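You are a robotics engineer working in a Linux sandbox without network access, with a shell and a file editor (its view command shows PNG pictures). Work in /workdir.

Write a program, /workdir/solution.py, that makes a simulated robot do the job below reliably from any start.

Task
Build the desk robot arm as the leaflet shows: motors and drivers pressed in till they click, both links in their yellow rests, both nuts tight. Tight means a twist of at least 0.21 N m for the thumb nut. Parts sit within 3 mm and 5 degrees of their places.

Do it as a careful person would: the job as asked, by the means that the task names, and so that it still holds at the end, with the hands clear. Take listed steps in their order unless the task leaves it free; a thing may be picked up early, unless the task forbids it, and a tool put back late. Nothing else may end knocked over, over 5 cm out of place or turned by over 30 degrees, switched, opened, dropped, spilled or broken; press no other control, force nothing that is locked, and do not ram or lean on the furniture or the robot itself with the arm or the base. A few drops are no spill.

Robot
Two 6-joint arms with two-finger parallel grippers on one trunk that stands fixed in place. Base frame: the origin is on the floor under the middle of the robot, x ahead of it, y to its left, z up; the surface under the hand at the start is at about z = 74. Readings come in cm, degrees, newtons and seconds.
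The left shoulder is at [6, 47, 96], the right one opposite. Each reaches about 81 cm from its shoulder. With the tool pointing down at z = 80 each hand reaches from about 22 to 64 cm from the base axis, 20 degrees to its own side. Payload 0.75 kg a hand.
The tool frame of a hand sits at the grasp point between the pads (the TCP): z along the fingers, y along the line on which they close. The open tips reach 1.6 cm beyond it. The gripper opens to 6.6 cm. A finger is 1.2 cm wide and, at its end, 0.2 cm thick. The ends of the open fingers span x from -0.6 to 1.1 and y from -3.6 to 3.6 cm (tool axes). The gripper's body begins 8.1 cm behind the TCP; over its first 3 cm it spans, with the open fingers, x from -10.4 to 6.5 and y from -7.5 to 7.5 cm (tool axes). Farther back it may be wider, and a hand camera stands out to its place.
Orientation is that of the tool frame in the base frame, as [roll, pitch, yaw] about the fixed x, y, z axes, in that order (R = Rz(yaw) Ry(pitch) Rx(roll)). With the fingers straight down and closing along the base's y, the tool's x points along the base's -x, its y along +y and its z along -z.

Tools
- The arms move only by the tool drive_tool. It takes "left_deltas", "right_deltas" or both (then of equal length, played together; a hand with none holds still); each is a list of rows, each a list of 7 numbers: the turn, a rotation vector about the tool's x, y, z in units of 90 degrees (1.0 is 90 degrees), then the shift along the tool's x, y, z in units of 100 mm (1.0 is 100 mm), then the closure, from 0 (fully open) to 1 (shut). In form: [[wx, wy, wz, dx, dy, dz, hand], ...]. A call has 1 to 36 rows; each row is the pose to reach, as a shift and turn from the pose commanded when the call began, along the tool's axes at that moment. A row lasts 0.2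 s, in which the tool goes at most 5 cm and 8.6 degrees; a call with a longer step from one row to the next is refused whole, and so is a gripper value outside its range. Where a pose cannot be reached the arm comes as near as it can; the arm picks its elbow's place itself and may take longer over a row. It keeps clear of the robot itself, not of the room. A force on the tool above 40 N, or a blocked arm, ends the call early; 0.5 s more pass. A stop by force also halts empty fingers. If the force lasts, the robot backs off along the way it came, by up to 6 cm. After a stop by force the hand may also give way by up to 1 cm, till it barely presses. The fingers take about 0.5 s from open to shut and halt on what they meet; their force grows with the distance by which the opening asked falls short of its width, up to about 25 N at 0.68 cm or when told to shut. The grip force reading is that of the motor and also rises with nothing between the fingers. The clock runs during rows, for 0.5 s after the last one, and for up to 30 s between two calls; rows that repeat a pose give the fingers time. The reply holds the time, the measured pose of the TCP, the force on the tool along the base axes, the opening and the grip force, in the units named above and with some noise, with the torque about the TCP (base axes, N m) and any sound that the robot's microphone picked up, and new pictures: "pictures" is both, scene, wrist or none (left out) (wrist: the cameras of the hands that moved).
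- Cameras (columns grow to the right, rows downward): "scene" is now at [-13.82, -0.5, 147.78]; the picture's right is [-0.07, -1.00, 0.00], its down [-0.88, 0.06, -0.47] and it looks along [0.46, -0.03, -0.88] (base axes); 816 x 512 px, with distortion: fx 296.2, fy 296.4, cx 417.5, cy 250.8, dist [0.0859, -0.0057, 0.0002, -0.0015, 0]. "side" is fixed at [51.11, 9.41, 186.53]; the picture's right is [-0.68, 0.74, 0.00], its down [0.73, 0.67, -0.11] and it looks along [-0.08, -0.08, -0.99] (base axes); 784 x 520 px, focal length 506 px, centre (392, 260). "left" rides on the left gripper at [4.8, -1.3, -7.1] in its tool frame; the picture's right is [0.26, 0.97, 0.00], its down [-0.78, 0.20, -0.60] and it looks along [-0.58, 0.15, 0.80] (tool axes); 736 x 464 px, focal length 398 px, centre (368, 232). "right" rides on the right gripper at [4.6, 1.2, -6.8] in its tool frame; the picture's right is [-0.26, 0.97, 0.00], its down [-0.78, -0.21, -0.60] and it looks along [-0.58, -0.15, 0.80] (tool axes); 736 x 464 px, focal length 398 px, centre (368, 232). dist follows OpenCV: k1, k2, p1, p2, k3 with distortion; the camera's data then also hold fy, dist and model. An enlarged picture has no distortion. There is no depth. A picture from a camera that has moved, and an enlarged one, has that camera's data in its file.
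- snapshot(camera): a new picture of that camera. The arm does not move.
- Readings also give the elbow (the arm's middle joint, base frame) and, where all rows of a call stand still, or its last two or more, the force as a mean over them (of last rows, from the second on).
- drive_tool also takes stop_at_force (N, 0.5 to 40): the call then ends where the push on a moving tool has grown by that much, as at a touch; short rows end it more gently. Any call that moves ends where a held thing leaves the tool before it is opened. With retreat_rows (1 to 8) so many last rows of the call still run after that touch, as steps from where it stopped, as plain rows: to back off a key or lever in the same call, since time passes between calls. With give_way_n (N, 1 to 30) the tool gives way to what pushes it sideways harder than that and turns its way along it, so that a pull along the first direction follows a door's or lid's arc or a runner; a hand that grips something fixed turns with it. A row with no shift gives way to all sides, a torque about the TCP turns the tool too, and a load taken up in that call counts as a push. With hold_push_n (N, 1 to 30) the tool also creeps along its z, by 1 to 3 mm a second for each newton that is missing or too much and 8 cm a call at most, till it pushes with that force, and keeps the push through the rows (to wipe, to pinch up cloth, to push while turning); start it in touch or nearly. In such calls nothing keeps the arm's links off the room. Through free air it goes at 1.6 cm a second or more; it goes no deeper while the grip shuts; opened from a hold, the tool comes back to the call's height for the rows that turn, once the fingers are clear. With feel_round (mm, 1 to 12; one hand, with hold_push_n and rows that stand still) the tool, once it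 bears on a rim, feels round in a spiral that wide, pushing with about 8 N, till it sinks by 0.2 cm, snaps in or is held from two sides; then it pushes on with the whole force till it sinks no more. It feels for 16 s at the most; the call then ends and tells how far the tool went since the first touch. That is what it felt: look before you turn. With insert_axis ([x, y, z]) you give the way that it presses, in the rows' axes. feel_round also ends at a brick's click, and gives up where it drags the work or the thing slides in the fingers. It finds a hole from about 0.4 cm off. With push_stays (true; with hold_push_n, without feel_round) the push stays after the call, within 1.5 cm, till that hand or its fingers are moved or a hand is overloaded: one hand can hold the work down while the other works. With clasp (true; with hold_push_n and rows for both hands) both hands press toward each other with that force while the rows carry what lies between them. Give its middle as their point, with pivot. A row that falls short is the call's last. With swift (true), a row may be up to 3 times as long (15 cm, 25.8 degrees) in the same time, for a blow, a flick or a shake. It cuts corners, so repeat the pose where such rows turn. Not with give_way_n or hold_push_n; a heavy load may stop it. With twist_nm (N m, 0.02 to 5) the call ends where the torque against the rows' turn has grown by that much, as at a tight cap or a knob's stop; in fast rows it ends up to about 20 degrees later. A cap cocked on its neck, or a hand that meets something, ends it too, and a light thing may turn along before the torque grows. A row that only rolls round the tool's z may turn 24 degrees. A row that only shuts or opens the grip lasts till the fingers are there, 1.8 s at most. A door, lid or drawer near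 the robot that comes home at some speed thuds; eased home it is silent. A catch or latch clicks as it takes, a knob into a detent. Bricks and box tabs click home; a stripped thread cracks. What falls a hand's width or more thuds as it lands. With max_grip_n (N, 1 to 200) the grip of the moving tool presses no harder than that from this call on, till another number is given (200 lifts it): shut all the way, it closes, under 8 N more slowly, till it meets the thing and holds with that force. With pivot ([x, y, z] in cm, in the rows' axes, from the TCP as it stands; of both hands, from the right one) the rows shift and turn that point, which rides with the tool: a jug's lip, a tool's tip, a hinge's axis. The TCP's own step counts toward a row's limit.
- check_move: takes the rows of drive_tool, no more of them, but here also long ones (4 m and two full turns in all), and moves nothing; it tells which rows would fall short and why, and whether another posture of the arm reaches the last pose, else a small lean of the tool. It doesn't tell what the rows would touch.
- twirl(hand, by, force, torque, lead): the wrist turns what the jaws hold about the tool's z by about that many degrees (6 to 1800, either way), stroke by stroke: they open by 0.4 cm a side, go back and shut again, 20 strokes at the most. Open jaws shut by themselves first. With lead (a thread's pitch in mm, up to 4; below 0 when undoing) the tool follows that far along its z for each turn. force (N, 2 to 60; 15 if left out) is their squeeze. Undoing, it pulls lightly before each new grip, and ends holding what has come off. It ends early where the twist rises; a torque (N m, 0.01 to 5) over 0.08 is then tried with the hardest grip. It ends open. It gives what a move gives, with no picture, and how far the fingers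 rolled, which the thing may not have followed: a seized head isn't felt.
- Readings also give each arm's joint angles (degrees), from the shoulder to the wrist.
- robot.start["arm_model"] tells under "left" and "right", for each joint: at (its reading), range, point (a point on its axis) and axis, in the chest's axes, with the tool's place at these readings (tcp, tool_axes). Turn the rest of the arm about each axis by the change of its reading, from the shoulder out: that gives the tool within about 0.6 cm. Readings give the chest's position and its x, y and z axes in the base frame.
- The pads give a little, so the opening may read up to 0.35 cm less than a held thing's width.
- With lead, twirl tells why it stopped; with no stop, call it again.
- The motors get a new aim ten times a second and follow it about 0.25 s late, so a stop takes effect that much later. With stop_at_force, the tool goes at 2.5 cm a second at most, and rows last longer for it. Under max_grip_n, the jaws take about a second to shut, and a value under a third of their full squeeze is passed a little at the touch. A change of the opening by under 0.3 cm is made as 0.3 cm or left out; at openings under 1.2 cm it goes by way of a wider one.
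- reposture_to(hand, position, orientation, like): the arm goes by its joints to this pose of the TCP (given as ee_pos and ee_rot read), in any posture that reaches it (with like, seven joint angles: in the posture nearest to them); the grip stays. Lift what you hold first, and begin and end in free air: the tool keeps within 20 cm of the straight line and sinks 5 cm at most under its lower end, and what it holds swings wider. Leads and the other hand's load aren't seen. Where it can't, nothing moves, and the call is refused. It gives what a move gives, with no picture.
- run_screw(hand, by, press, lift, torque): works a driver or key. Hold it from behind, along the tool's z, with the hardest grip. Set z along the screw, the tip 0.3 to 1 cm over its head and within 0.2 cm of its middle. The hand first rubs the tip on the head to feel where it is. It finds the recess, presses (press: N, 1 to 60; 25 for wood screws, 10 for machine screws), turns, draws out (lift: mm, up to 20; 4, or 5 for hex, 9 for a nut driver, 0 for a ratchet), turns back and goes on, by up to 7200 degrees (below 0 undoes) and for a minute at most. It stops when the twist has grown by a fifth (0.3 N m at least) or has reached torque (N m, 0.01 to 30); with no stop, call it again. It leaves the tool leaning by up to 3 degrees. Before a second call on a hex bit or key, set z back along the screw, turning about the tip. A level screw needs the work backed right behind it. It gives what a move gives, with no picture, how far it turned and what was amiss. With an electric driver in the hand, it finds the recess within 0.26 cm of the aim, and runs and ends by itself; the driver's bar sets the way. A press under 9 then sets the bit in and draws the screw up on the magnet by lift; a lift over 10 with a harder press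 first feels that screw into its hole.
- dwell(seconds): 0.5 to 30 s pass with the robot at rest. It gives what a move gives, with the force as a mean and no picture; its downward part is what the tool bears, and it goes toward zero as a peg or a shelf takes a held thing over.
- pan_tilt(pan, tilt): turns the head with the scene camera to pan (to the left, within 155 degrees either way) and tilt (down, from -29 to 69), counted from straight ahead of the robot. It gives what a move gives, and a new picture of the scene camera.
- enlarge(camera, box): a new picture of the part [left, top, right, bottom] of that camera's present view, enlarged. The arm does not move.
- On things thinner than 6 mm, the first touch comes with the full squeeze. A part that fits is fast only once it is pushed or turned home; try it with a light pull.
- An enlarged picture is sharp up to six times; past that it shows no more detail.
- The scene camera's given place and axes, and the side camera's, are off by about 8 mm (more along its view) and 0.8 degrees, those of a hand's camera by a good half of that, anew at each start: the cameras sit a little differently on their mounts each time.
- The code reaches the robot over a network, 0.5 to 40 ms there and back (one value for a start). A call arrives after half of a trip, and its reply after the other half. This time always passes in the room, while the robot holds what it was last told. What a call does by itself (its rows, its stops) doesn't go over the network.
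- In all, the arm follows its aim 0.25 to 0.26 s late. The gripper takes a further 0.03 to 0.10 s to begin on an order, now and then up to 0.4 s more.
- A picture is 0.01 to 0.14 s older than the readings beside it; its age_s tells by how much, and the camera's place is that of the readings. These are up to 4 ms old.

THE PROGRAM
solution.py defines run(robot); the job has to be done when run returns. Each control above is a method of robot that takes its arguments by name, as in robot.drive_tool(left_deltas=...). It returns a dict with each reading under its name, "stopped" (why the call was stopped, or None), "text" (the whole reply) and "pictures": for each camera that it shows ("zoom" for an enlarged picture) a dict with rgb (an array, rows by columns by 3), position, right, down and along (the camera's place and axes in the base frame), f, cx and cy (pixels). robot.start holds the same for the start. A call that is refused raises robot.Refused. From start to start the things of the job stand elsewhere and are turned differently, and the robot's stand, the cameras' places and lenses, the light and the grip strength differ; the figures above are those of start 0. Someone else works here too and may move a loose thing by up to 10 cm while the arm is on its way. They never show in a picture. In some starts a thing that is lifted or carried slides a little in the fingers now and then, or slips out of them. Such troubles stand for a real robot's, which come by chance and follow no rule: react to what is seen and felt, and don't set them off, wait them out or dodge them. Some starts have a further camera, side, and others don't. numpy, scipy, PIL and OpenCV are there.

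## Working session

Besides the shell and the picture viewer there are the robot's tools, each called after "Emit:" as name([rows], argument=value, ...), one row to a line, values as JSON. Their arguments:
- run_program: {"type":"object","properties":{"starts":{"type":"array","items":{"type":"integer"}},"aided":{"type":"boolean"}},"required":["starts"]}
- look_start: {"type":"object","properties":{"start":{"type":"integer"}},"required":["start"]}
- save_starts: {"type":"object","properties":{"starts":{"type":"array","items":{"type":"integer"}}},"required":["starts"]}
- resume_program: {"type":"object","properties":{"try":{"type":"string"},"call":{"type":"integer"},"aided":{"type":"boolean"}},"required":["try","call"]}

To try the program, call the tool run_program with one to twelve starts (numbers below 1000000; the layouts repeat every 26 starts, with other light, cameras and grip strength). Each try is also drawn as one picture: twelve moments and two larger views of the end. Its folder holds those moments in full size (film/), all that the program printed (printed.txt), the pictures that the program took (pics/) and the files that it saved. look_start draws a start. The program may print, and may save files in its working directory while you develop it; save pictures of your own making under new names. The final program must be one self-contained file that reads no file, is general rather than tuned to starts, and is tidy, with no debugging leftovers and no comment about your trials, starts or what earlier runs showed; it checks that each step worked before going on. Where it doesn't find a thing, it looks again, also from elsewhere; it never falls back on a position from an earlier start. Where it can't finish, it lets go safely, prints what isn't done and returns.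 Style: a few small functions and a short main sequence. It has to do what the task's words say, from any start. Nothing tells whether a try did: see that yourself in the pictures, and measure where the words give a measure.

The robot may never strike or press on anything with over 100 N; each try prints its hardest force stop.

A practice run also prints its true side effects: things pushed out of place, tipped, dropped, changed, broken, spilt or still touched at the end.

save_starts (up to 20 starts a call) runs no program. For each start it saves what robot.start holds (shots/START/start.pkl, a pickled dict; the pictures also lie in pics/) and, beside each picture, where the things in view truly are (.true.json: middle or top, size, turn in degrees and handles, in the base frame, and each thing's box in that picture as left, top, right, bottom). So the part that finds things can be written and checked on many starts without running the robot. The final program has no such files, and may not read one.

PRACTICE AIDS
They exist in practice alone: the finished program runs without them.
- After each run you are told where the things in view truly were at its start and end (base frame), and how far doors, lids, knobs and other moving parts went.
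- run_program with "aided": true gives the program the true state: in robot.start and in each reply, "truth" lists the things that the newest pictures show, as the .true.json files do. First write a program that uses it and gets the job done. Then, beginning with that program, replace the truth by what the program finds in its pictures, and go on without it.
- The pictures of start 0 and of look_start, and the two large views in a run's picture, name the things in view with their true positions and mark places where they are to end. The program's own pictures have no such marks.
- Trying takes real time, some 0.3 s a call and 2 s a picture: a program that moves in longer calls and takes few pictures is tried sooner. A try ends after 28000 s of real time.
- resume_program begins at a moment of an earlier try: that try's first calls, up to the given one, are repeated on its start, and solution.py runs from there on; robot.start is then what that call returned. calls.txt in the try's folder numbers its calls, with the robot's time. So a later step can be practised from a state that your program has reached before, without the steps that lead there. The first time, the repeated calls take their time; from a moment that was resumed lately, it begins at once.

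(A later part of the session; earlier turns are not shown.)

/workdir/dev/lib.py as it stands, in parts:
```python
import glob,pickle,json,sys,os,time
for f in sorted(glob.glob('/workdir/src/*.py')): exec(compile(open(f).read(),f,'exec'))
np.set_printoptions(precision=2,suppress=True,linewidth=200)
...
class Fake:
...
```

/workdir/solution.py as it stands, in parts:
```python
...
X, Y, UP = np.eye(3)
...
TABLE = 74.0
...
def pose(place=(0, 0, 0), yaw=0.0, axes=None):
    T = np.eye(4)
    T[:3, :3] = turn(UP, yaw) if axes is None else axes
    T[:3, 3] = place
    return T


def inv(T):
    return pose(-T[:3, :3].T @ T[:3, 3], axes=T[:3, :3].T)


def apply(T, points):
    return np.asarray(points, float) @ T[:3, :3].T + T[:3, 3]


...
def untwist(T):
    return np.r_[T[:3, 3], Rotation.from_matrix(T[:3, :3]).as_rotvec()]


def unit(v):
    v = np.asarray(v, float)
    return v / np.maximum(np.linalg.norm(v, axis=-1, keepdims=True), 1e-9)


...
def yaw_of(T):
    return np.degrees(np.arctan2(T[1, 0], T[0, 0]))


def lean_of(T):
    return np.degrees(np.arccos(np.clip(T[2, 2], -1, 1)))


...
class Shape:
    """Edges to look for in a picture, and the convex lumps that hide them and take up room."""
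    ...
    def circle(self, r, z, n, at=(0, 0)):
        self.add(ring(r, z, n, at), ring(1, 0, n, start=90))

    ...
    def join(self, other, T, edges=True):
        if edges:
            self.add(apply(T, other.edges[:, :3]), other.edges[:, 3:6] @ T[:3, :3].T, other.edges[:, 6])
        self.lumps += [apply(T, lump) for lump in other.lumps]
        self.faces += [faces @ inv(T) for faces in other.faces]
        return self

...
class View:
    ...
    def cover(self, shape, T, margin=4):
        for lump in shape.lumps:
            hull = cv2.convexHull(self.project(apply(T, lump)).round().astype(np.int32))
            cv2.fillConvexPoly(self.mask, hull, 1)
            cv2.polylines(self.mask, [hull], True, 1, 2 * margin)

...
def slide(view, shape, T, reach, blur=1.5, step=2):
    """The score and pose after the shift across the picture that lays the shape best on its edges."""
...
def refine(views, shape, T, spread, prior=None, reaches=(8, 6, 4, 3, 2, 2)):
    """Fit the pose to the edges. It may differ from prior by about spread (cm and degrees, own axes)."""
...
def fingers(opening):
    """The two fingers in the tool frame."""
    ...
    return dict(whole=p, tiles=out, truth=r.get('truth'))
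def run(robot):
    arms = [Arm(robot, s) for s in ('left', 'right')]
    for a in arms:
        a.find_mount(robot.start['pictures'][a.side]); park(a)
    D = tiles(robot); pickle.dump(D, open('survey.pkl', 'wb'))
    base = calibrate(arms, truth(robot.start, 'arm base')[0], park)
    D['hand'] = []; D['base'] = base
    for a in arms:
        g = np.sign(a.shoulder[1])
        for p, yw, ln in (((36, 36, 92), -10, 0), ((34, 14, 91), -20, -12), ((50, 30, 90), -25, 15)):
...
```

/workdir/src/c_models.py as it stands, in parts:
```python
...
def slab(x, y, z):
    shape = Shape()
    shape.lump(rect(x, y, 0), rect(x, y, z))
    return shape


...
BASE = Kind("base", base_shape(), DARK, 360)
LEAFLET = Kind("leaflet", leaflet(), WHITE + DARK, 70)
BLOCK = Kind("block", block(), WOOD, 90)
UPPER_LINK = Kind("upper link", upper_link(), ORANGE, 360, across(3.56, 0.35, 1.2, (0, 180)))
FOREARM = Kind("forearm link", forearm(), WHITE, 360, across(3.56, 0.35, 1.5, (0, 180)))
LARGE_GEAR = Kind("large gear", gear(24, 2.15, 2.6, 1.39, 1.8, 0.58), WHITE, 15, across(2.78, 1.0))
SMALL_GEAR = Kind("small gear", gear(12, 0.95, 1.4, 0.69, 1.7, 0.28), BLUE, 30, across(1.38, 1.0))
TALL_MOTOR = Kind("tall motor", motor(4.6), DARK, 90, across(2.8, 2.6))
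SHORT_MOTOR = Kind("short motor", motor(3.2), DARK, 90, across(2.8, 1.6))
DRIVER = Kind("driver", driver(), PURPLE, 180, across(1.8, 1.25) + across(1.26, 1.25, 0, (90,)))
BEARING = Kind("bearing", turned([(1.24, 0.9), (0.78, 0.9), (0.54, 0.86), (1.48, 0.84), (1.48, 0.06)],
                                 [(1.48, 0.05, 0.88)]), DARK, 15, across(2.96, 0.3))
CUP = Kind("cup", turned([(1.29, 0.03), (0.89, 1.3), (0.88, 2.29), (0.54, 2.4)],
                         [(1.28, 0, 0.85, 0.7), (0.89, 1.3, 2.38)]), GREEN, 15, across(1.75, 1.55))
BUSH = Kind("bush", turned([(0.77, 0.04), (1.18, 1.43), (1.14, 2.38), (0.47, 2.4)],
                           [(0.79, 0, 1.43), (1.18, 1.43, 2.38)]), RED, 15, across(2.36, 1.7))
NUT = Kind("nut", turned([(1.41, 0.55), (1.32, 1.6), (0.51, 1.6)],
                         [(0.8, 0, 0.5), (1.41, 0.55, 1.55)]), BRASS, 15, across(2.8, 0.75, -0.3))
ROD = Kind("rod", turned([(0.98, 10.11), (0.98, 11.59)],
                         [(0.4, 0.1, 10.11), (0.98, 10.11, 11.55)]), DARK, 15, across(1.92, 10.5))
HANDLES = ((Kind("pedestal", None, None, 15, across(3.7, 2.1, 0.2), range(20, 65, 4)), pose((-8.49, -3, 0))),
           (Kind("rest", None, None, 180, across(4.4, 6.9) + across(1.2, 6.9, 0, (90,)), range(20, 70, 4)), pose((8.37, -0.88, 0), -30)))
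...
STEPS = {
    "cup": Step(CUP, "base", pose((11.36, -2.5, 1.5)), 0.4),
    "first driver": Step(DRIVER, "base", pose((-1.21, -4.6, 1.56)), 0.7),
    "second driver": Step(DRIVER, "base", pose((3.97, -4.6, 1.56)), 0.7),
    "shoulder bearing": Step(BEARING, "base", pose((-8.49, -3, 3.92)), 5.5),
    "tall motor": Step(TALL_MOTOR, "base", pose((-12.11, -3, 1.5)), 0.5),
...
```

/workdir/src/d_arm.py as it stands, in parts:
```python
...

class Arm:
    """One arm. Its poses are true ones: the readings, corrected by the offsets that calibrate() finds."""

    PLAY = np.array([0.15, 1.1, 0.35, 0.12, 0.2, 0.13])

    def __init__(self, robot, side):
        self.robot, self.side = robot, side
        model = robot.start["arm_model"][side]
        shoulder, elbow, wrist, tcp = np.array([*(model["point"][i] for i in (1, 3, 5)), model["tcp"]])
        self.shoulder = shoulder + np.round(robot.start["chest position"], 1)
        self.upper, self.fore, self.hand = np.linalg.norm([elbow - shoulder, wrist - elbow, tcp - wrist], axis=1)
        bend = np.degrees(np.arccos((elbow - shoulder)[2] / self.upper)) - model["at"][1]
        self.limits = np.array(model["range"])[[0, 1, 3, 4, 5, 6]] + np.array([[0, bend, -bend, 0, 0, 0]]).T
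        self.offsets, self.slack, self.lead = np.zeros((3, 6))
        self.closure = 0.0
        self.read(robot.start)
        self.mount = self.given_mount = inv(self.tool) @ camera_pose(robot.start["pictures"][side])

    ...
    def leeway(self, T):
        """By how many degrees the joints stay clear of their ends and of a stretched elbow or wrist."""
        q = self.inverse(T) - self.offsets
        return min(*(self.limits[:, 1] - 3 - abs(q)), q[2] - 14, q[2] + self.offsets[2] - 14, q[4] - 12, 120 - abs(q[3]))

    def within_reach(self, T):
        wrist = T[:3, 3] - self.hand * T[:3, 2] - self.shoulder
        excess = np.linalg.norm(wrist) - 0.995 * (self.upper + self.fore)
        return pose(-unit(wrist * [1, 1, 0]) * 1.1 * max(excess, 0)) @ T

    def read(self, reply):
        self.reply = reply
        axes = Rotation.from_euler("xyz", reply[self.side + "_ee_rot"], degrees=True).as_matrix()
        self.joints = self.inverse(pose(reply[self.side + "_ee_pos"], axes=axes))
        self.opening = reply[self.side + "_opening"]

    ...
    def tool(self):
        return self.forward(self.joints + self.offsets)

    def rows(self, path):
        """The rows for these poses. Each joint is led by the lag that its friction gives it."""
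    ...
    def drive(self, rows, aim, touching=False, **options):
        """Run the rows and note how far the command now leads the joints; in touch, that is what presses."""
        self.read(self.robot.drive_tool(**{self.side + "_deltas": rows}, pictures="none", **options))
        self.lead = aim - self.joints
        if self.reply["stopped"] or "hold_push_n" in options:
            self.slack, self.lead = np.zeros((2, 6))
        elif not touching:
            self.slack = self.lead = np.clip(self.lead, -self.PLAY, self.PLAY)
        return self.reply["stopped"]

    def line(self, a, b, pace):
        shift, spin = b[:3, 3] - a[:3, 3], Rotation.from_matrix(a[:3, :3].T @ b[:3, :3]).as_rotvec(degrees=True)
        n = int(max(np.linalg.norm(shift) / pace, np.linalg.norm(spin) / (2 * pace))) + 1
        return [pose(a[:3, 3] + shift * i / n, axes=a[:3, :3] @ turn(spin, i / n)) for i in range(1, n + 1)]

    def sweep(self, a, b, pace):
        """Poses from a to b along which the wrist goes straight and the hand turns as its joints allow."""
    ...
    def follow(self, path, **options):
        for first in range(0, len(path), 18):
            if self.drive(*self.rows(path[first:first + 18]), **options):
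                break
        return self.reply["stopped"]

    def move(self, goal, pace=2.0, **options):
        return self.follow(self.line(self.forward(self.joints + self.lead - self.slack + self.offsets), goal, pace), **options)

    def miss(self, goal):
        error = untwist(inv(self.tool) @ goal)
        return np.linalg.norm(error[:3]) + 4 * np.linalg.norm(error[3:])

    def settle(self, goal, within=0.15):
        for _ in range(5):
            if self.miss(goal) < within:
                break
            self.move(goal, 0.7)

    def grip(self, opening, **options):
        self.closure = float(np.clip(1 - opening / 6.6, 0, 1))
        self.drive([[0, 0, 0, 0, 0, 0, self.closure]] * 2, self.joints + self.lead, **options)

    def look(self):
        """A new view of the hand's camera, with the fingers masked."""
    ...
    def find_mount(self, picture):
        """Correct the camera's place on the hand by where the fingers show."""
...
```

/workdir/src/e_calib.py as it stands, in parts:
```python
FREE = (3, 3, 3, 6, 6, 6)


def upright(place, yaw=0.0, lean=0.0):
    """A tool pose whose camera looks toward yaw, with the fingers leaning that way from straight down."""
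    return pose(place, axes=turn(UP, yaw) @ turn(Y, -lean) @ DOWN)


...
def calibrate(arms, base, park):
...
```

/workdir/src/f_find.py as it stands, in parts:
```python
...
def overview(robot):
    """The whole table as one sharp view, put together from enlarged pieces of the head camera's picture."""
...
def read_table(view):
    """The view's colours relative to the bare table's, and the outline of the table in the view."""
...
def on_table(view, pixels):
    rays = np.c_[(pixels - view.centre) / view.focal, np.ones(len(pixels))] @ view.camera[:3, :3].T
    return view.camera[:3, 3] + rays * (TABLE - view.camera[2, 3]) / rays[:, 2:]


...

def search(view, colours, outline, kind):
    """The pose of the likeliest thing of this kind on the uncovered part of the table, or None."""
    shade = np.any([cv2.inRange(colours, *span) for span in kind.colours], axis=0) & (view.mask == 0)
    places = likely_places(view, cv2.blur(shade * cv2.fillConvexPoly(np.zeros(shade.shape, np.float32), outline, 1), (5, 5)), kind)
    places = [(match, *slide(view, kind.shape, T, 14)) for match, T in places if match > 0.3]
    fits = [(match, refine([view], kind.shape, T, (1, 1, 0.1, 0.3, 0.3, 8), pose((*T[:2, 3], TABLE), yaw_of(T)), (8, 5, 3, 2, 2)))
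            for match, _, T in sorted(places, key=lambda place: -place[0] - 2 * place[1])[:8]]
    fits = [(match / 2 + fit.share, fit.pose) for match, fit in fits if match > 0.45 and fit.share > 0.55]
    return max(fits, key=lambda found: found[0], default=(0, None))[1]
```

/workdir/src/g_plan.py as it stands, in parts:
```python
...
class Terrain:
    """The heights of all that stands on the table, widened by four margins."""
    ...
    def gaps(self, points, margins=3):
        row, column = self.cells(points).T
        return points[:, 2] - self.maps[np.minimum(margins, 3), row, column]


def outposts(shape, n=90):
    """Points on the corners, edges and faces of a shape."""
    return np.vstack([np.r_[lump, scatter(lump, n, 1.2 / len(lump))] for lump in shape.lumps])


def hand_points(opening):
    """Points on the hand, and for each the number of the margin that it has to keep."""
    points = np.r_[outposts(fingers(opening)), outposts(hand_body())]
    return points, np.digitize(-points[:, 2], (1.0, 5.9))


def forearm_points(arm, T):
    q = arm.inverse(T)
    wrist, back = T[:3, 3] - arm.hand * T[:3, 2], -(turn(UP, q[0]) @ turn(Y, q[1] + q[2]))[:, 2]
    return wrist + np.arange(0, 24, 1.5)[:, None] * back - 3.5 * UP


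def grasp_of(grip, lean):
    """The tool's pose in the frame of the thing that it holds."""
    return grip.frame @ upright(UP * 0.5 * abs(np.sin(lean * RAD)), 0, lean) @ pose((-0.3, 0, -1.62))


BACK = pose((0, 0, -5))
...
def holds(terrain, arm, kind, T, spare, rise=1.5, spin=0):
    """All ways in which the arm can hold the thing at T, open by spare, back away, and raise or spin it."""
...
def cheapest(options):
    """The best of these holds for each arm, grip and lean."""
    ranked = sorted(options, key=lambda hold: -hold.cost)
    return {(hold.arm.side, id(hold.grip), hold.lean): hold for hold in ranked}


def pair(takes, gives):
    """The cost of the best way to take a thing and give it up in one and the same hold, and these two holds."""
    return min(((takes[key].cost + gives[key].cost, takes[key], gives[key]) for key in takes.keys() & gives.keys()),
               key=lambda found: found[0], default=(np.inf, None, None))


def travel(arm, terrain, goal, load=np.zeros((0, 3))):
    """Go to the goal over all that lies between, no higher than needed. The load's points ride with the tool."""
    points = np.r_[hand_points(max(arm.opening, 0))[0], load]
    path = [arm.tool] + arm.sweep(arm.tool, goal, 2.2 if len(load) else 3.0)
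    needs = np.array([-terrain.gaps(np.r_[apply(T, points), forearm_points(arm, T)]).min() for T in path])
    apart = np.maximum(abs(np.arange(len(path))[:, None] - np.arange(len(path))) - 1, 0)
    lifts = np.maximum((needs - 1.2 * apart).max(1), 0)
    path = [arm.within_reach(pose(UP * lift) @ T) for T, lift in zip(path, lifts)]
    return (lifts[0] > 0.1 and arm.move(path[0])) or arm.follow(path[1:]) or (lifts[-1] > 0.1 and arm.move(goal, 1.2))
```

```bash
cd /workdir; python3 - <<'E'
s=open('/workdir/src/d_arm.py').read()
s=s.replace('''class Arm:
''','''class Mishap(Exception):
    """Something went wrong that a new look and another try may mend."""


class Arm:
''')
s=s.replace("self.closure = 0.0","self.closure, self.load = 0.0, None")
s=s.replace('''        self.lead = aim - self.joints
        if self.reply["stopped"] or "hold_push_n" in options:
            self.slack, self.lead = np.zeros((2, 6))
        elif not touching:
            self.slack = self.lead = np.clip(self.lead, -self.PLAY, self.PLAY)
        return self.reply["stopped"]
''','''        self.lead = aim - self.joints
        if self.reply["stopped"] or "hold_push_n" in options:
            self.slack, self.lead = np.zeros((2, 6))
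        elif not touching:
            self.slack = self.lead = np.clip(self.lead, -self.PLAY, self.PLAY)
        if self.load and self.opening < self.load.grip.width - 0.7:
            raise Mishap(f"the {self.load.kind.name} slipped out of the fingers")
        if self.reply["stopped"] and not touching:
            raise Mishap(self.reply["stopped"])
''')
s=s.replace('''            if self.drive(*self.rows(path[first:first + 18]), **options):
                break
        return self.reply["stopped"]
''','''            self.drive(*self.rows(path[first:first + 18]), **options)
''')
s=s.replace("        return self.follow(self.line(self.forward","        self.follow(self.line(self.forward")
s=s.replace("self.joints + self.lead, **options)\n\n    def look","self.joints + self.lead, touching=True, **options)\n\n    def look")
open('/workdir/src/d_arm.py','w').write(s)
s=open('/workdir/src/g_plan.py').read()
i=s.index('def travel')
s=s[:i]+'''def travel(arm, terrain, goal):
    """Go to the goal over all that lies between, no higher than needed."""
    points = hand_points(arm.opening)[0]
    if arm.load:
        points = np.r_[points, apply(arm.load.pose, outposts(arm.load.kind.shape))]
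    path = [arm.tool] + arm.sweep(arm.tool, goal, 2.2 if arm.load else 3.0)
    needs = np.array([-terrain.gaps(np.r_[apply(T, points), forearm_points(arm, T)]).min() for T in path])
    apart = np.maximum(abs(np.arange(len(path))[:, None] - np.arange(len(path))) - 1, 0)
    lifts = np.maximum((needs - 1.2 * apart).max(1), 0)
    path = [arm.within_reach(pose(UP * lift) @ T) for T, lift in zip(path, lifts)]
    if lifts[0] > 0.1:
        arm.move(path[0])
    arm.follow(path[1:])
    if lifts[-1] > 0.1:
        arm.move(goal, 1.2)
'''
open('/workdir/src/g_plan.py','w').write(s)
s=open('/workdir/src/e_calib.py').read()
s=s.replace("FREE = (3, 3, 3, 6, 6, 6)\n\n\n","").replace("FREE","(3, 3, 3, 6, 6, 6)")
open('/workdir/src/e_calib.py','w').write(s)
E
cat > src/h_bench.py <<'E'
# ---------------------------------------------------------------- what the robot knows

Thing = namedtuple("Thing", "kind pose")
Load = namedtuple("Load", "kind grip pose")
SEARCH_ORDER = (UPPER_LINK, FOREARM, BUSH, CUP, NUT, DRIVER, SMALL_GEAR, LARGE_GEAR, TALL_MOTOR, SHORT_MOTOR, BEARING)


class Bench:
    """The arms, the base with the parts built onto it (in its own frame), and the other things on the table."""

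    def __init__(self, robot):
        self.robot = robot
        self.arms = [Arm(robot, side) for side in ("left", "right")]
        self.base = self.eye = self.table = None
        self.built, self.loose, self.fixed = {}, [], []

    def seat(self, name):
        step = STEPS[name]
        return self.base @ self.built.get(step.parent, np.eye(4)) @ step.seat

    def assembly(self):
        shape = Shape().join(BASE.shape, np.eye(4))
        for name, T in self.built.items():
            shape.join(STEPS[name].kind.shape, T)
        return shape

    def terrain(self, loose=True):
        shape = Shape().join(slab(18.5, 130, 9.5), pose((9.25, 0, TABLE)))
        if self.base is not None:
            shape.join(self.assembly(), self.base, edges=False)
        for kind, T in self.fixed + [thing for thing in self.loose if loose or thing.kind is ROD]:
            shape.join(kind.shape, T, edges=False)
        return Terrain(shape)

    def park(self, *arms):
        for arm in arms:
            side = np.sign(arm.shoulder[1])
            goal = upright((30, 52 * side, 104), 12 * side)
            if arm.miss(goal) > 5:
                travel(arm, self.terrain(), goal)

    def clear_for(self, arm):
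        self.park(*(other for other in self.arms if other is not arm))

    def survey(self, trusted=False):
        """Find everything with the head camera. Where the base's pose is trusted, it corrects that camera's."""
        self.park(*self.arms)
        view = overview(self.robot)
        view.camera = view.camera if self.eye is None else self.eye
        colours, outline = read_table(view)
        whole = BASE._replace(shape=self.assembly())
        base = search(view, colours, outline, whole, [] if self.base is None else [self.base])
        if base is None:
            raise Mishap("the base is not to be seen")
        if trusted:
            seen = refine([view], whole.shape, base, (3, 3, 1, 0.8, 0.8, 3), reaches=(3, 2, 2)).pose
            view.camera = self.eye = self.base @ inv(seen) @ view.camera
        else:
            self.base = pose((*base[:2, 3], TABLE), yaw_of(base))
        view.cover(whole.shape, self.base, 3)
        self.table = on_table(view, outline)[:, :2].astype(np.float32)
        wanted = [step.kind for name, step in STEPS.items() if name not in self.built]
        self.loose, self.fixed = [], []
        for kind in (LEAFLET, BLOCK, *(kind for kind in SEARCH_ORDER for other in wanted if other is kind)):
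            T = search(view, colours, outline, kind)
            if T is not None:
                (self.loose if kind.grips else self.fixed).append(Thing(kind, T))
                view.cover(kind.shape, T, 3)
            if T is not None and kind is BLOCK and "rod" not in self.built:
                self.loose.append(Thing(ROD, T @ pose(0.4 * UP)))
                view.cover(ROD.shape, self.loose[-1].pose, 3)
        note("survey", self.base[:2, 3], yaw_of(self.base), [k.name for k in SEARCH_ORDER + (ROD,) if sum(t.kind is k for t in self.loose) < sum(w is k for w in wanted)], len(self.fixed))  # DBG

    def sight(self, view, parent="base"):
        """Correct the pose of the base, and of the part that bears the next seat, from a hand's view."""
        shape = self.assembly()
        fit = refine([view], shape, slide(view, shape, self.base, 24)[1], (0.5, 0.5, 0.15, 0.3, 0.3, 2), level(self.base), (5, 3, 2, 2))
        note("  base", fit.share, fit.count, untwist(inv(self.base) @ fit.pose)[:3])  # DBG
        if fit.share < 0.4:
            raise Mishap("the base is not where it was")
        self.base = fit.pose
        if parent != "base":
            self.sight_part(view, parent, (0.05, 0.05, 0.03, 0.3, 0.3, 0.5), (3, 2, 2))

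    def sight_part(self, view, name, spread, reaches):
        """Correct the pose of a part that is built on, as far as the others leave it in view."""
        T, kind = self.built.pop(name), STEPS[name].kind
        shape = Shape().join(self.assembly(), inv(T), edges=False).join(kind.shape, np.eye(4))
        fit = refine([view], shape, self.base @ T, spread, reaches=reaches)
        self.built[name] = inv(self.base) @ fit.pose
        note("  part", name, fit.share, fit.count, untwist(inv(T) @ self.built[name]) * [1, 1, 1, 57, 57, 57])  # DBG
        return fit


def level(T, height=TABLE):
    return pose((*T[:2, 3], height), yaw_of(T))
E
cat > src/i_hands.py <<'E'
# ---------------------------------------------------------------- taking and setting down

def take(bench, thing, hold):
    """Look at the thing on the way in, grip it and lift it clear."""
    arm, kind, grasp, T = hold.arm, thing.kind, grasp_of(hold.grip, hold.lean), hold.pose
    note("take", kind.name, arm.side, hold.lean, T[:2, 3])  # DBG
    bench.clear_for(arm)
    arm.grip(hold.grip.width + 2.2)
    travel(arm, bench.terrain(), T @ grasp @ BACK)
    for reach, onward in ((40, pose((0, 0, -2))), (16, np.eye(4))):
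        view = arm.look()
        fit = refine([view], kind.shape, slide(view, kind.shape, T, reach)[1], (1, 1, 0.1, 0.4, 0.4, 8), level(T, hold.pose[2, 3]))
        note("  seen", fit.share, fit.count, untwist(inv(T) @ fit.pose) * [1, 1, 1, 57, 57, 57]); keep(view, kind.shape, fit.pose)  # DBG
        if fit.share < 0.45:
            raise Mishap(f"the {kind.name} is not where it was")
        T = level(fit.pose, fit.pose[2, 3])
        arm.move(T @ grasp @ onward, 1.0)
    arm.settle(T @ grasp)
    arm.grip(0)
    if abs(arm.opening - hold.grip.width + 0.1) > 0.35:
        raise Mishap(f"the fingers did not close on the {kind.name} as they should")
    held = inv(arm.tool) @ T
    arm.load = Load(kind, hold.grip, pose(-Y * (held @ hold.grip.frame)[1, 3]) @ held)
    bench.loose = [other for other in bench.loose if other is not thing]
    arm.move(pose(UP * clearing(kind)) @ arm.tool, 0.8)


def clearing(kind):
    """How far a thing has to rise to be free of what it stands in."""
    return 3.6 if kind is ROD else 1.2


def sight_load(arm):
    """Find how the held thing sits in the fingers. The view comes back with that thing covered."""
    kind, grip, held = arm.load
    view, shape = arm.look(), Shape().join(kind.shape, inv(grip.frame))
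    guess = arm.tool @ held @ grip.frame
    fits = [refine([view], shape, T, (0.3, 0.03, 0.2, 0.7, 4, 2), guess, (6, 4, 3, 2, 2)) for T in (guess, slide(view, shape, guess, 30)[1])]
    fit = max(fits, key=lambda fit: fit.share)
    note("  load", fit.share, fit.count, untwist(inv(guess) @ fit.pose) * [1, 1, 1, 57, 57, 57]); keep(view, shape, fit.pose)  # DBG
    if fit.share > 0.4:
        arm.load = Load(kind, grip, inv(arm.tool) @ fit.pose @ inv(grip.frame))
    view.cover(kind.shape, arm.tool @ arm.load.pose)
    return view


def let_go(arm):
    """Ease off, open the fingers and back away. Gives the pose in which the thing was left."""
    arm.move(arm.tool, 0.5, touching=True)
    load, arm.load = arm.load, None
    T = arm.tool @ load.pose
    arm.grip(load.grip.width + 1.0)
    arm.move(arm.tool @ pose((0, 0, -2)), 0.7)
    arm.move(arm.tool @ pose((0, 0, -3)))
    return T


def set_down(bench, arm, T):
    kind = arm.load.kind
    travel(arm, bench.terrain(), pose(UP * (clearing(kind) + 0.3)) @ T @ inv(arm.load.pose))
    sight_load(arm)
    arm.move(pose(-0.15 * UP) @ T @ inv(arm.load.pose), 0.5, touching=True)
    bench.loose.append(Thing(kind, level(let_go(arm), T[2, 3])))


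def crowds(points, shape, T, gap):
    """Whether one of the points comes within gap of the shape."""
    local = apply(inv(T), points)
    return any(((local @ faces[:, :3].T + faces[:, 3]).max(1) < gap).any() for faces in shape.faces)


def free_poses(bench, terrain, kind, spot, swept):
    """The poses, about this spot, in which the thing would lie on the table well away from all else."""
    points = outposts(kind.shape, 30)
    middle = (points.min(0) + points.max(0)) / 2 * [1, 1, 0]
    for yaw in np.arange(0, kind.period, 30):
        T = pose(spot, yaw) @ pose(-middle)
        around = apply(T, points + unit((points - middle) * [1, 1, 0])) * [1, 1, 0] + (TABLE + 1.5) * UP
        inside = min(cv2.pointPolygonTest(bench.table, tuple(map(float, p[:2])), True) for p in around[::4])
        if inside > 2 and terrain.gaps(around).min() > 0 and not crowds(swept, kind.shape, T, 3):
            yield T


def plan_shift(bench, thing, takes, onward=None, swept=np.zeros((0, 3))):
    """The cost and the two holds for moving the thing to a free spot: off the swept points, and handy for an onward hold."""
    terrain, best, tried = bench.terrain(), (np.inf, None, None), 0
    takers, givers = ({hold.arm for hold in options.values()} for options in (takes, onward or takes))

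    def remoteness(spot):
        return sum(max(min(np.linalg.norm((spot - arm.shoulder)[:2]) for arm in arms) - 52, 0) for arms in (takers, givers)) \
            + 0.1 * np.linalg.norm(spot - thing.pose[:3, 3])

    for spot in sorted(np.mgrid[27:63:3, -57:58:3, TABLE:TABLE + 1].reshape(3, -1).T, key=remoteness) if takes else ():
        for T in free_poses(bench, terrain, thing.kind, spot, swept):
            there = cheapest(hold for arm in takers | givers for hold in holds(terrain, arm, thing.kind, T, 2.2))
            cost, first, second = pair(takes, there)
            cost += pair(there, onward or there)[0] + 0.05 * np.linalg.norm(spot - thing.pose[:3, 3])
            best = min(best, (cost, first, second), key=lambda found: found[0])
            tried += min(30 / thing.kind.period, 1)
        if tried > (12 if best[1] else 80):
            break
    return best


def ways_to_take(bench, thing):
    terrain = bench.terrain()
    return cheapest(hold for arm in bench.arms for hold in holds(terrain, arm, thing.kind, thing.pose, 2.2, clearing(thing.kind)))


def carry(bench, thing, hold, deliver):
    """Take the thing and deliver it. If that fails with the thing still in hand, it goes back where it was."""
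    arm = hold.arm
    try:
        take(bench, thing, hold)
        deliver()
    except Mishap:
        if arm.load and arm.opening > arm.load.grip.width - 0.7:
            set_down(bench, arm, hold.pose)
        raise


def shift(bench, thing, first, second):
    note("shift to", second.pose[:2, 3])  # DBG
    carry(bench, thing, first, lambda: set_down(bench, first.arm, second.pose))


# ---------------------------------------------------------------- drawing the base within reach

def drag_hold(bench, terrain, arm, handle, path):
    """The hold on a handle of the base that gets farthest along the path: how far, the grip, and the tool's pose on the base."""
    options = []
    for hold in holds(terrain, arm, handle[0], bench.base @ handle[1], 2.0):
        grasp = inv(bench.base) @ hold.pose @ grasp_of(hold.grip, hold.lean)
        reach = next((i for i, T in enumerate(path) if arm.leeway(T @ grasp) < 0), len(path))
        options.append((hold.cost + 2 * hold.grip.width - reach, reach, arm, hold.grip, grasp))
    return min(options, key=lambda option: option[0], default=(0, 0))[1:]


def plan_drag(bench, goal):
    """The base's path and the holds for it: one for each arm, or at first one alone on the end that is out of reach."""
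    terrain, path = bench.terrain(loose=False), bench.arms[0].line(bench.base, goal, 0.5)
    handles = sorted(HANDLES, key=lambda handle: -(bench.base @ handle[1])[1, 3])
    team = [drag_hold(bench, terrain, arm, handle, path) for arm, handle in zip(bench.arms, handles)]
    weak = int(team[1][0] < team[0][0])
    if team[weak][0] < min(4, len(path)):
        path = path[:16]
        team = [drag_hold(bench, terrain, bench.arms[1 - weak], handles[weak], path)]
    if team[0][0] == 0:
        raise Mishap("the base is out of reach")
    return path[:min(member[0] for member in team)], [member[1:] for member in team]


def swept_points(bench, path, team):
    points = np.vstack([np.mgrid[-15:15.1:1.5, -7:7.1:1.4, 1:2].reshape(3, -1).T]
                       + [apply(grasp @ back, hand_points(6)[0][::2]) for _, _, grasp in team for back in (np.eye(4), BACK)])
    return np.vstack([apply(T, points) for T in [bench.base, *path[::-3]]])


def drag(bench, path, team):
    for arm, grip, grasp in team:
        arm.grip(grip.width + 2.0)
        travel(arm, bench.terrain(), bench.base @ grasp @ BACK)
        bench.sight(arm.look())
        arm.move(bench.base @ grasp, 1.2)
        arm.settle(bench.base @ grasp)
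        arm.grip(0)
    arms = [member[0] for member in team]
    for first in range(0, len(path), 16):
        plans = [arm.rows([pose(-0.2 * UP) @ T @ grasp for T in path[first:first + 16]]) for arm, _, grasp in team]
        n = max(len(rows) for rows, _ in plans)
        deltas = {arm.side + "_deltas": rows + rows[-1:] * (n - len(rows)) for arm, (rows, _) in zip(arms, plans)}
        reply = bench.robot.drive_tool(**deltas, pictures="none")
        for arm, (_, aim) in zip(arms, plans):
            arm.read(reply)
            arm.slack, arm.lead = np.zeros((2, 6)) if reply["stopped"] else (arm.slack, aim - arm.joints)
        note("  drag", [(reply[a.side + "_wrist_force"], a.opening) for a in arms], reply["stopped"])  # DBG
        if reply["stopped"]:
            break
    arm, _, grasp = max(team, key=lambda member: member[0].opening - member[1].width)
    bench.base = level(arm.tool @ inv(grasp))
    for arm in arms:
        arm.move(arm.tool, 0.5, touching=True)
    for arm, grip, _ in team:
        arm.grip(grip.width + 2.0)
        arm.move(arm.tool @ BACK, 1.2)


def draw_near(bench):
    """Clear the way and draw the base to where both arms can work on it from above."""
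    for _ in range(20):
        goal = pose((max(37.5, bench.table[:, 0].min() + 9), 0, TABLE), 90 * np.sign(yaw_of(bench.base)))
        if np.linalg.norm(bench.base[:2, 3] - goal[:2, 3]) < 2.2 and abs(yaw_of(inv(goal) @ bench.base)) < 8:
            return
        path, team = plan_drag(bench, goal)
        swept = swept_points(bench, bench.arms[0].line(bench.base, goal, 0.5), team)
        in_way = [thing for thing in bench.loose if thing.kind is not ROD and crowds(swept, thing.kind.shape, thing.pose, 1.5)]
        for thing in in_way:
            cost, first, second = plan_shift(bench, thing, ways_to_take(bench, thing), swept=swept)
            if first:
                shift(bench, thing, first, second)
                break
        else:
            note("drag", len(path), [(a.side, g.width) for a, g, _ in team], len(in_way))  # DBG
            bench.park(*bench.arms)
            drag(bench, path, team)
            bench.survey()
    raise Mishap("the base does not come near")
E
python3 - <<'E'
s=open('/workdir/src/f_find.py').read()
s=s.replace('''def search(view, colours, outline, kind):
    """The pose of the likeliest thing of this kind on the uncovered part of the table, or None."""''','''def search(view, colours, outline, kind, hints=()):
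    """The pose of the likeliest thing of this kind on the uncovered part of the table, or None."""''')
s=s.replace("for match, T in places if match > 0.3]","for match, T in places + [(0.9, T) for T in hints] if match > 0.3]")
open('/workdir/src/f_find.py','w').write(s)
E
cat > src/j_build.py <<'E'
# ---------------------------------------------------------------- building

def push(arm, force, rows=6, **options):
    """Press straight down with this force, wherever the fingers point."""
    down = [float(v) for v in -arm.tool[2, :3]]
    arm.drive([[0, 0, 0, 0, 0, 0, arm.closure]] * rows, arm.joints, touching=True, hold_push_n=force, insert_axis=down, **options)


def height_over(arm, T):
    return (arm.tool @ arm.load.pose)[2, 3] - T[2, 3]


def lower(arm, T):
    """Lower the held part to T in short stages, as far as it goes without force."""
    for _ in range(20):
        aim = max(height_over(arm, T) - 0.9, -0.3)
        arm.move(pose(UP * aim) @ T @ inv(arm.load.pose), 0.4, touching=True)
        note("    low", aim, (arm.tool @ arm.load.pose)[:3, 3] - T[:3, 3], arm.reply[arm.side + "_wrist_force"], heard(arm))  # DBG
        if aim <= -0.3 or height_over(arm, T) > aim + 0.45:
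            break
    return height_over(arm, T)


def insert(bench, name, hold):
    """Bring the held part over its seat, line it up by sight and put it in."""
    arm, step = hold.arm, STEPS[name]
    alike = inv(bench.seat(name)) @ hold.pose
    hover = pose(UP * (step.entry + 1.0))
    travel(arm, bench.terrain(), hover @ hold.pose @ inv(arm.load.pose))
    for turned in (0, 15, -15, 30, 0, 15, -15, 30) if step.kind is LARGE_GEAR else (0, 0, 0):
        bench.sight(sight_load(arm), step.parent)
        T = bench.seat(name) @ alike @ pose(yaw=turned)
        arm.move(pose(UP * (step.entry + 0.4)) @ T @ inv(arm.load.pose), 0.7)
        arm.settle(pose(UP * (step.entry + 0.3)) @ T @ inv(arm.load.pose), 0.1)
        if lower(arm, T) > step.entry - 0.25:
            push(arm, 10, feel_round=4)
            note("    felt", (arm.tool @ arm.load.pose)[:3, 3] - T[:3, 3], heard(arm))  # DBG
            lower(arm, T)
        if step.kind is NUT:
            return screw(bench, name, arm)
        if height_over(arm, T) < min(step.entry - 0.15, 0.55):
            push(arm, 26, 10)
            note("    pressed", (arm.tool @ arm.load.pose)[:3, 3] - T[:3, 3], arm.reply[arm.side + "_wrist_force"], heard(arm))  # DBG
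            if height_over(arm, T) < 0.2:
                let_go(arm)
                view = arm.look()
                bench.built[name] = inv(bench.base) @ T
                bench.sight(view)
                fit = bench.sight_part(view, name, (0.1, 0.1, 0.2, 1.5, 1.5, 3), (8, 6, 4, 3, 2, 2))
                keep(view, step.kind.shape, fit.pose)  # DBG
                return
        arm.move(hover @ T @ inv(arm.load.pose), 0.7)
    raise Mishap(f"the {name} does not go in")


def screw(bench, name, arm):
    load, arm.load = arm.load, None
    for _ in range(3):
        arm.read(bench.robot.twirl(hand=arm.side, by=1800, force=15, torque=0.3, lead=2))
        note("    twirl", (arm.tool @ load.pose)[:3, 3] - bench.seat(name)[:3, 3], heard(arm))  # DBG
        if arm.reply["stopped"]:
            break
    arm.slack, arm.lead = np.zeros((2, 6))
    arm.load = load
    let_go(arm)
    bench.built[name] = inv(bench.base) @ bench.seat(name)
    view = arm.look()
    bench.sight(view)
    fit = bench.sight_part(view, name, (0.1, 0.1, 0.5, 1.5, 1.5, 3), (12, 8, 6, 4, 3, 2, 2))
    keep(view, NUT.shape, fit.pose)  # DBG


def build_on(bench, name):
    """Fetch a part for this step, by way of a handier spot if need be, and put it in its seat."""
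    step = STEPS[name]
    for _ in range(4):
        terrain, kind = bench.terrain(), step.kind._replace(leans=(0,)) if step.kind is NUT else step.kind
        gives = cheapest(hold for arm in bench.arms for hold in
                         holds(terrain, arm, kind, bench.seat(name), 1.0, step.entry + 1, 30 * (kind is LARGE_GEAR)))
        things = [(thing, ways_to_take(bench, thing)) for thing in bench.loose if thing.kind is step.kind]
        if not things or not gives:
            raise Mishap(f"no way to the seat of the {name}" if things else f"the {name} is not to be seen")
        thing, (cost, first, second) = min(((thing, pair(takes, gives)) for thing, takes in things), key=lambda plan: plan[1][0])
        if cost > 24 and kind is not ROD:
            other, detour = min(((thing, plan_shift(bench, thing, takes, gives)) for thing, takes in things), key=lambda plan: plan[1][0])
            if detour[0] < cost:
                shift(bench, other, *detour[1:])
                continue
        if first:
            return carry(bench, thing, first, lambda: insert(bench, name, second))
    raise Mishap(f"no way to fetch the {name}")


def get_ready(bench):
    for arm in bench.arms:
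        arm.find_mount(bench.robot.start["pictures"][arm.side])
    bench.survey()
    bench.base = calibrate(bench.arms, bench.base, bench.park)
    bench.survey(trusted=True)


def persist(bench, work, *arguments):
    """Do the work; after a mishap, free the hands, look at everything anew and try again."""
    for _ in range(5):
        try:
            return work(bench, *arguments)
        except Mishap as mishap:
            print("Trying again:", mishap)
            free_hands(bench)
            bench.survey()
    raise Mishap("too many tries")


def free_hands(bench):
    for arm in bench.arms:
        arm.load = None
        if arm.closure == 1:
            arm.grip(arm.opening + 1.5)
            arm.move(arm.tool @ BACK, 1.2)


def run(robot):
    bench = Bench(robot)
    try:
        get_ready(bench)
        persist(bench, draw_near)
        for name in STEPS:
            persist(bench, build_on, name)
    except (Mishap, robot.Refused) as trouble:
        print("Stopped:", trouble, "- not done:", ", ".join(name for name in STEPS if name not in bench.built))
        free_hands(bench)
    bench.park(*bench.arms)
E
cat > exp/common.py <<'E'
import pickle, time, signal, os
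def watchdog(seconds):
    def ring_(*a): raise SystemExit('WATCHDOG')
    signal.signal(signal.SIGALRM, ring_); signal.alarm(seconds)
watchdog(3000)
np.set_printoptions(precision=2, suppress=True, linewidth=200)
LOG = dict(calls=0, t=0, n=0)
def note(*a):
    with open('log.txt', 'a') as f:
        print('%d %.0f' % (LOG['calls'], LOG['t']), *('%.2f' % v if isinstance(v, float) else v for v in a), file=f)
def heard(arm):
    return '|'.join(l for l in arm.reply['text'].split('\n') if l.strip() and not l.startswith(('left_', 'right_', 't:', 'chest', 'head', 'truth')))[:400]
def keep(view, shape, T):
    LOG['n'] += 1
    I = cv2.resize(np.clip(view.rgb, 0, 255).astype(np.uint8), None, fx=1.5, fy=1.5, interpolation=cv2.INTER_CUBIC)
    for p in view.outline(shape, T)[1]: cv2.circle(I, (int(p[0] * 1.5), int(p[1] * 1.5)), 1, (0, 255, 255), -1)
    cv2.imwrite('v%04d.jpg' % LOG['calls'], I[::-1, ::-1, ::-1])
class Spy:
    def __init__(s, robot): s.r = robot; s.start = robot.start; s.Refused = robot.Refused
    def __getattr__(s, name):
        def call(**k):
            out = getattr(s.r, name)(**k); LOG['calls'] += 1; LOG['t'] = out.get('t', LOG['t'])
            if out.get('stopped'): note('   STOP', name, out['stopped'])
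            return out
        return call
KINDS = {k.name: k for k in SEARCH_ORDER + (ROD, BLOCK, LEAFLET)}
def save_state(bench, tag):
    r = bench.robot.dwell(seconds=0.5)
    S = dict(calls=LOG['calls'], base=bench.base, eye=bench.eye, table=bench.table, built=bench.built,
             loose=[(k.name, T) for k, T in bench.loose], fixed=[(k.name, T) for k, T in bench.fixed],
             arms=[{k: v for k, v in vars(a).items() if k not in ('robot', 'reply')} for a in bench.arms])
    pickle.dump(S, open('state_%s.pkl' % tag.replace(' ', '_'), 'wb')); note('=====', tag, 'cpu', time.process_time())
def load_state(robot, path):
    S = pickle.load(open(path, 'rb')); bench = Bench.__new__(Bench); LOG['calls'] = S['calls']
    bench.robot = robot; bench.arms = []
    for k in ('base', 'eye', 'table', 'built'): setattr(bench, k, S[k])
    for k in ('loose', 'fixed'): setattr(bench, k, [Thing(KINDS[n], T) for n, T in S[k]])
    for d in S['arms']:
        a = Arm.__new__(Arm); vars(a).update(d); a.robot = robot; a.read(robot.start); bench.arms.append(a)
    return bench
E
cat > exp/main.py <<'E'
LAST = os.environ.get('X', '@LAST@')
RESUME = '@RESUME@'
def run(robot):
    robot = Spy(robot)
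    try:
        if RESUME:
            bench = load_state(robot, RESUME)
        else:
            bench = Bench(robot); get_ready(bench); save_state(bench, 'ready')
        if not bench.built: persist(bench, draw_near)
        for name in STEPS:
            if name in bench.built: continue
            save_state(bench, name)
            persist(bench, build_on, name)
            if name == LAST: break
    except (Mishap, robot.Refused) as trouble:
        print("Stopped:", trouble, "- done:", len(bench.built)); note('Stopped', trouble)
        free_hands(bench)
    bench.park(*bench.arms)
    print('built', len(bench.built), 'cpu %.0f' % time.process_time())
E
cat > dev/build.py <<'E'
"""build.py            final program;  build.py EXP [LAST] [RESUME pickle]  experiment"""
import sys,glob,re
parts=[open(f).read().strip('\n') for f in sorted(glob.glob('/workdir/src/*.py'))]
text='\n\n\n'.join(parts)+'\n'
if len(sys.argv)>1:
    text=text.replace('\ndef run(robot)','\ndef run_final(robot)').replace('print("Trying again:", mishap)','print("again:", mishap); note("AGAIN", mishap)')
    text+='\n\n'.join(open(f'/workdir/exp/{n}.py').read() for n in ('common',sys.argv[1]))
    a=sys.argv[2:]+['','']; text=text.replace('@LAST@',a[0]).replace('@RESUME@',a[1])
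else:
    text=''.join(l for l in text.splitlines(True) if '# DBG' not in l)
open('/workdir/solution.py','w').write(text)
E
cat >> dev/lib.py <<'E'
def note(*a): pass
def keep(*a): pass
E
cat > dev/t_drag.py <<'E'
exec(open('/workdir/dev/lib.py').read())
for s in range(26):
    b=[t for f in glob.glob(f'shots/{s}/pics/*.true.json') for t in json.load(open(f))['things'] if t['name']=='arm base'][0]
    B=Bench(Fake(s)); B.base=pose((*b['centre'][:2],74),b['yaw']); goal=pose((37.5,0,74),90*np.sign(b['yaw'])); out=''
    for i in range(5):
        path,team=plan_drag(B,goal); B.base=path[-1]
        out+=' | %d '%len(path)+' '.join('%s %.1f l%.0f'%(a.side[0],g.width,180-lean_of(G)) for a,g,G in team)
        if np.allclose(B.base,goal,atol=1e-3): break
    print(s,b['centre'][:2],b['yaw'],out)
E
python3 dev/t_drag.py
```

```text
0 [50.3, 0.5] -94.0  | 26 l 3.7 l20 r 1.2 l20
1 [57.1, 1.3] 102.0  | 40 l 1.2 l20 r 3.7 l40
2 [48.0, 3.5] -97.0  | 23 l 3.7 l20 r 1.2 l20
3 [52.8, 2.5] -84.0  | 32 l 3.7 l20 r 1.2 l28
4 [51.9, -1.1] 85.0  | 29 l 1.2 l20 r 3.7 l20
5 [52.3, 1.7] -77.0  | 30 l 3.7 l20 r 1.2 l24
6 [44.1, -3.8] -92.0  | 16 l 3.7 l20 r 1.2 l20
7 [49.1, 3.7] -91.0  | 25 l 3.7 l20 r 1.2 l20
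8 [49.6, 14.9] -87.0  | 39 l 3.7 l20 r 4.4 l32
9 [55.4, 14.5] -94.0  | 39 l 3.7 l20 r 4.4 l36 | 8 l 3.7 l20 r 1.2 l20
10 [43.5, -2.0] -90.0  | 13 l 3.7 l20 r 1.2 l20
11 [48.5, -7.0] -90.0  | 27 l 3.7 l20 r 1.2 l20
12 [54.9, -3.8] 96.0  | 36 l 1.2 l20 r 3.7 l20
13 [55.4, -2.0] -110.0  | 37 l 3.7 l20 r 4.4 l20
14 [48.5, 3.0] -90.0  | 23 l 3.7 l20 r 1.2 l20
15 [47.2, 14.1] -90.0  | 35 l 3.7 l20 r 4.4 l24
16 [51.5, 0.6] -91.0  | 29 l 3.7 l20 r 1.2 l20
17 [47.5, -9.7] -92.0  | 28 l 3.7 l20 r 1.2 l20
18 [49.4, 4.8] -94.0  | 26 l 3.7 l20 r 4.4 l20
19 [48.1, -8.0] -95.0  | 27 l 3.7 l20 r 1.2 l20
20 [54.6, 2.9] 89.0  | 35 l 1.2 l20 r 3.7 l28
21 [48.5, -2.0] -90.0  | 23 l 3.7 l20 r 1.2 l20
22 [59.2, -15.2] 85.0  | 16 r 4.4 l32 | 37 l 1.2 l32 r 3.7 l20
23 [50.0, -2.6] 80.0  | 26 l 1.2 l20 r 3.7 l20
24 [54.7, 2.9] -79.0  | 35 l 3.7 l20 r 4.4 l20
25 [46.8, -2.2] -88.0  | 20 l 3.7 l20 r 1.2 l20
```

```bash
cd /workdir; python3 dev/build.py main "tall motor" && python3 -c "import solution"
```

```text
(no output)
```

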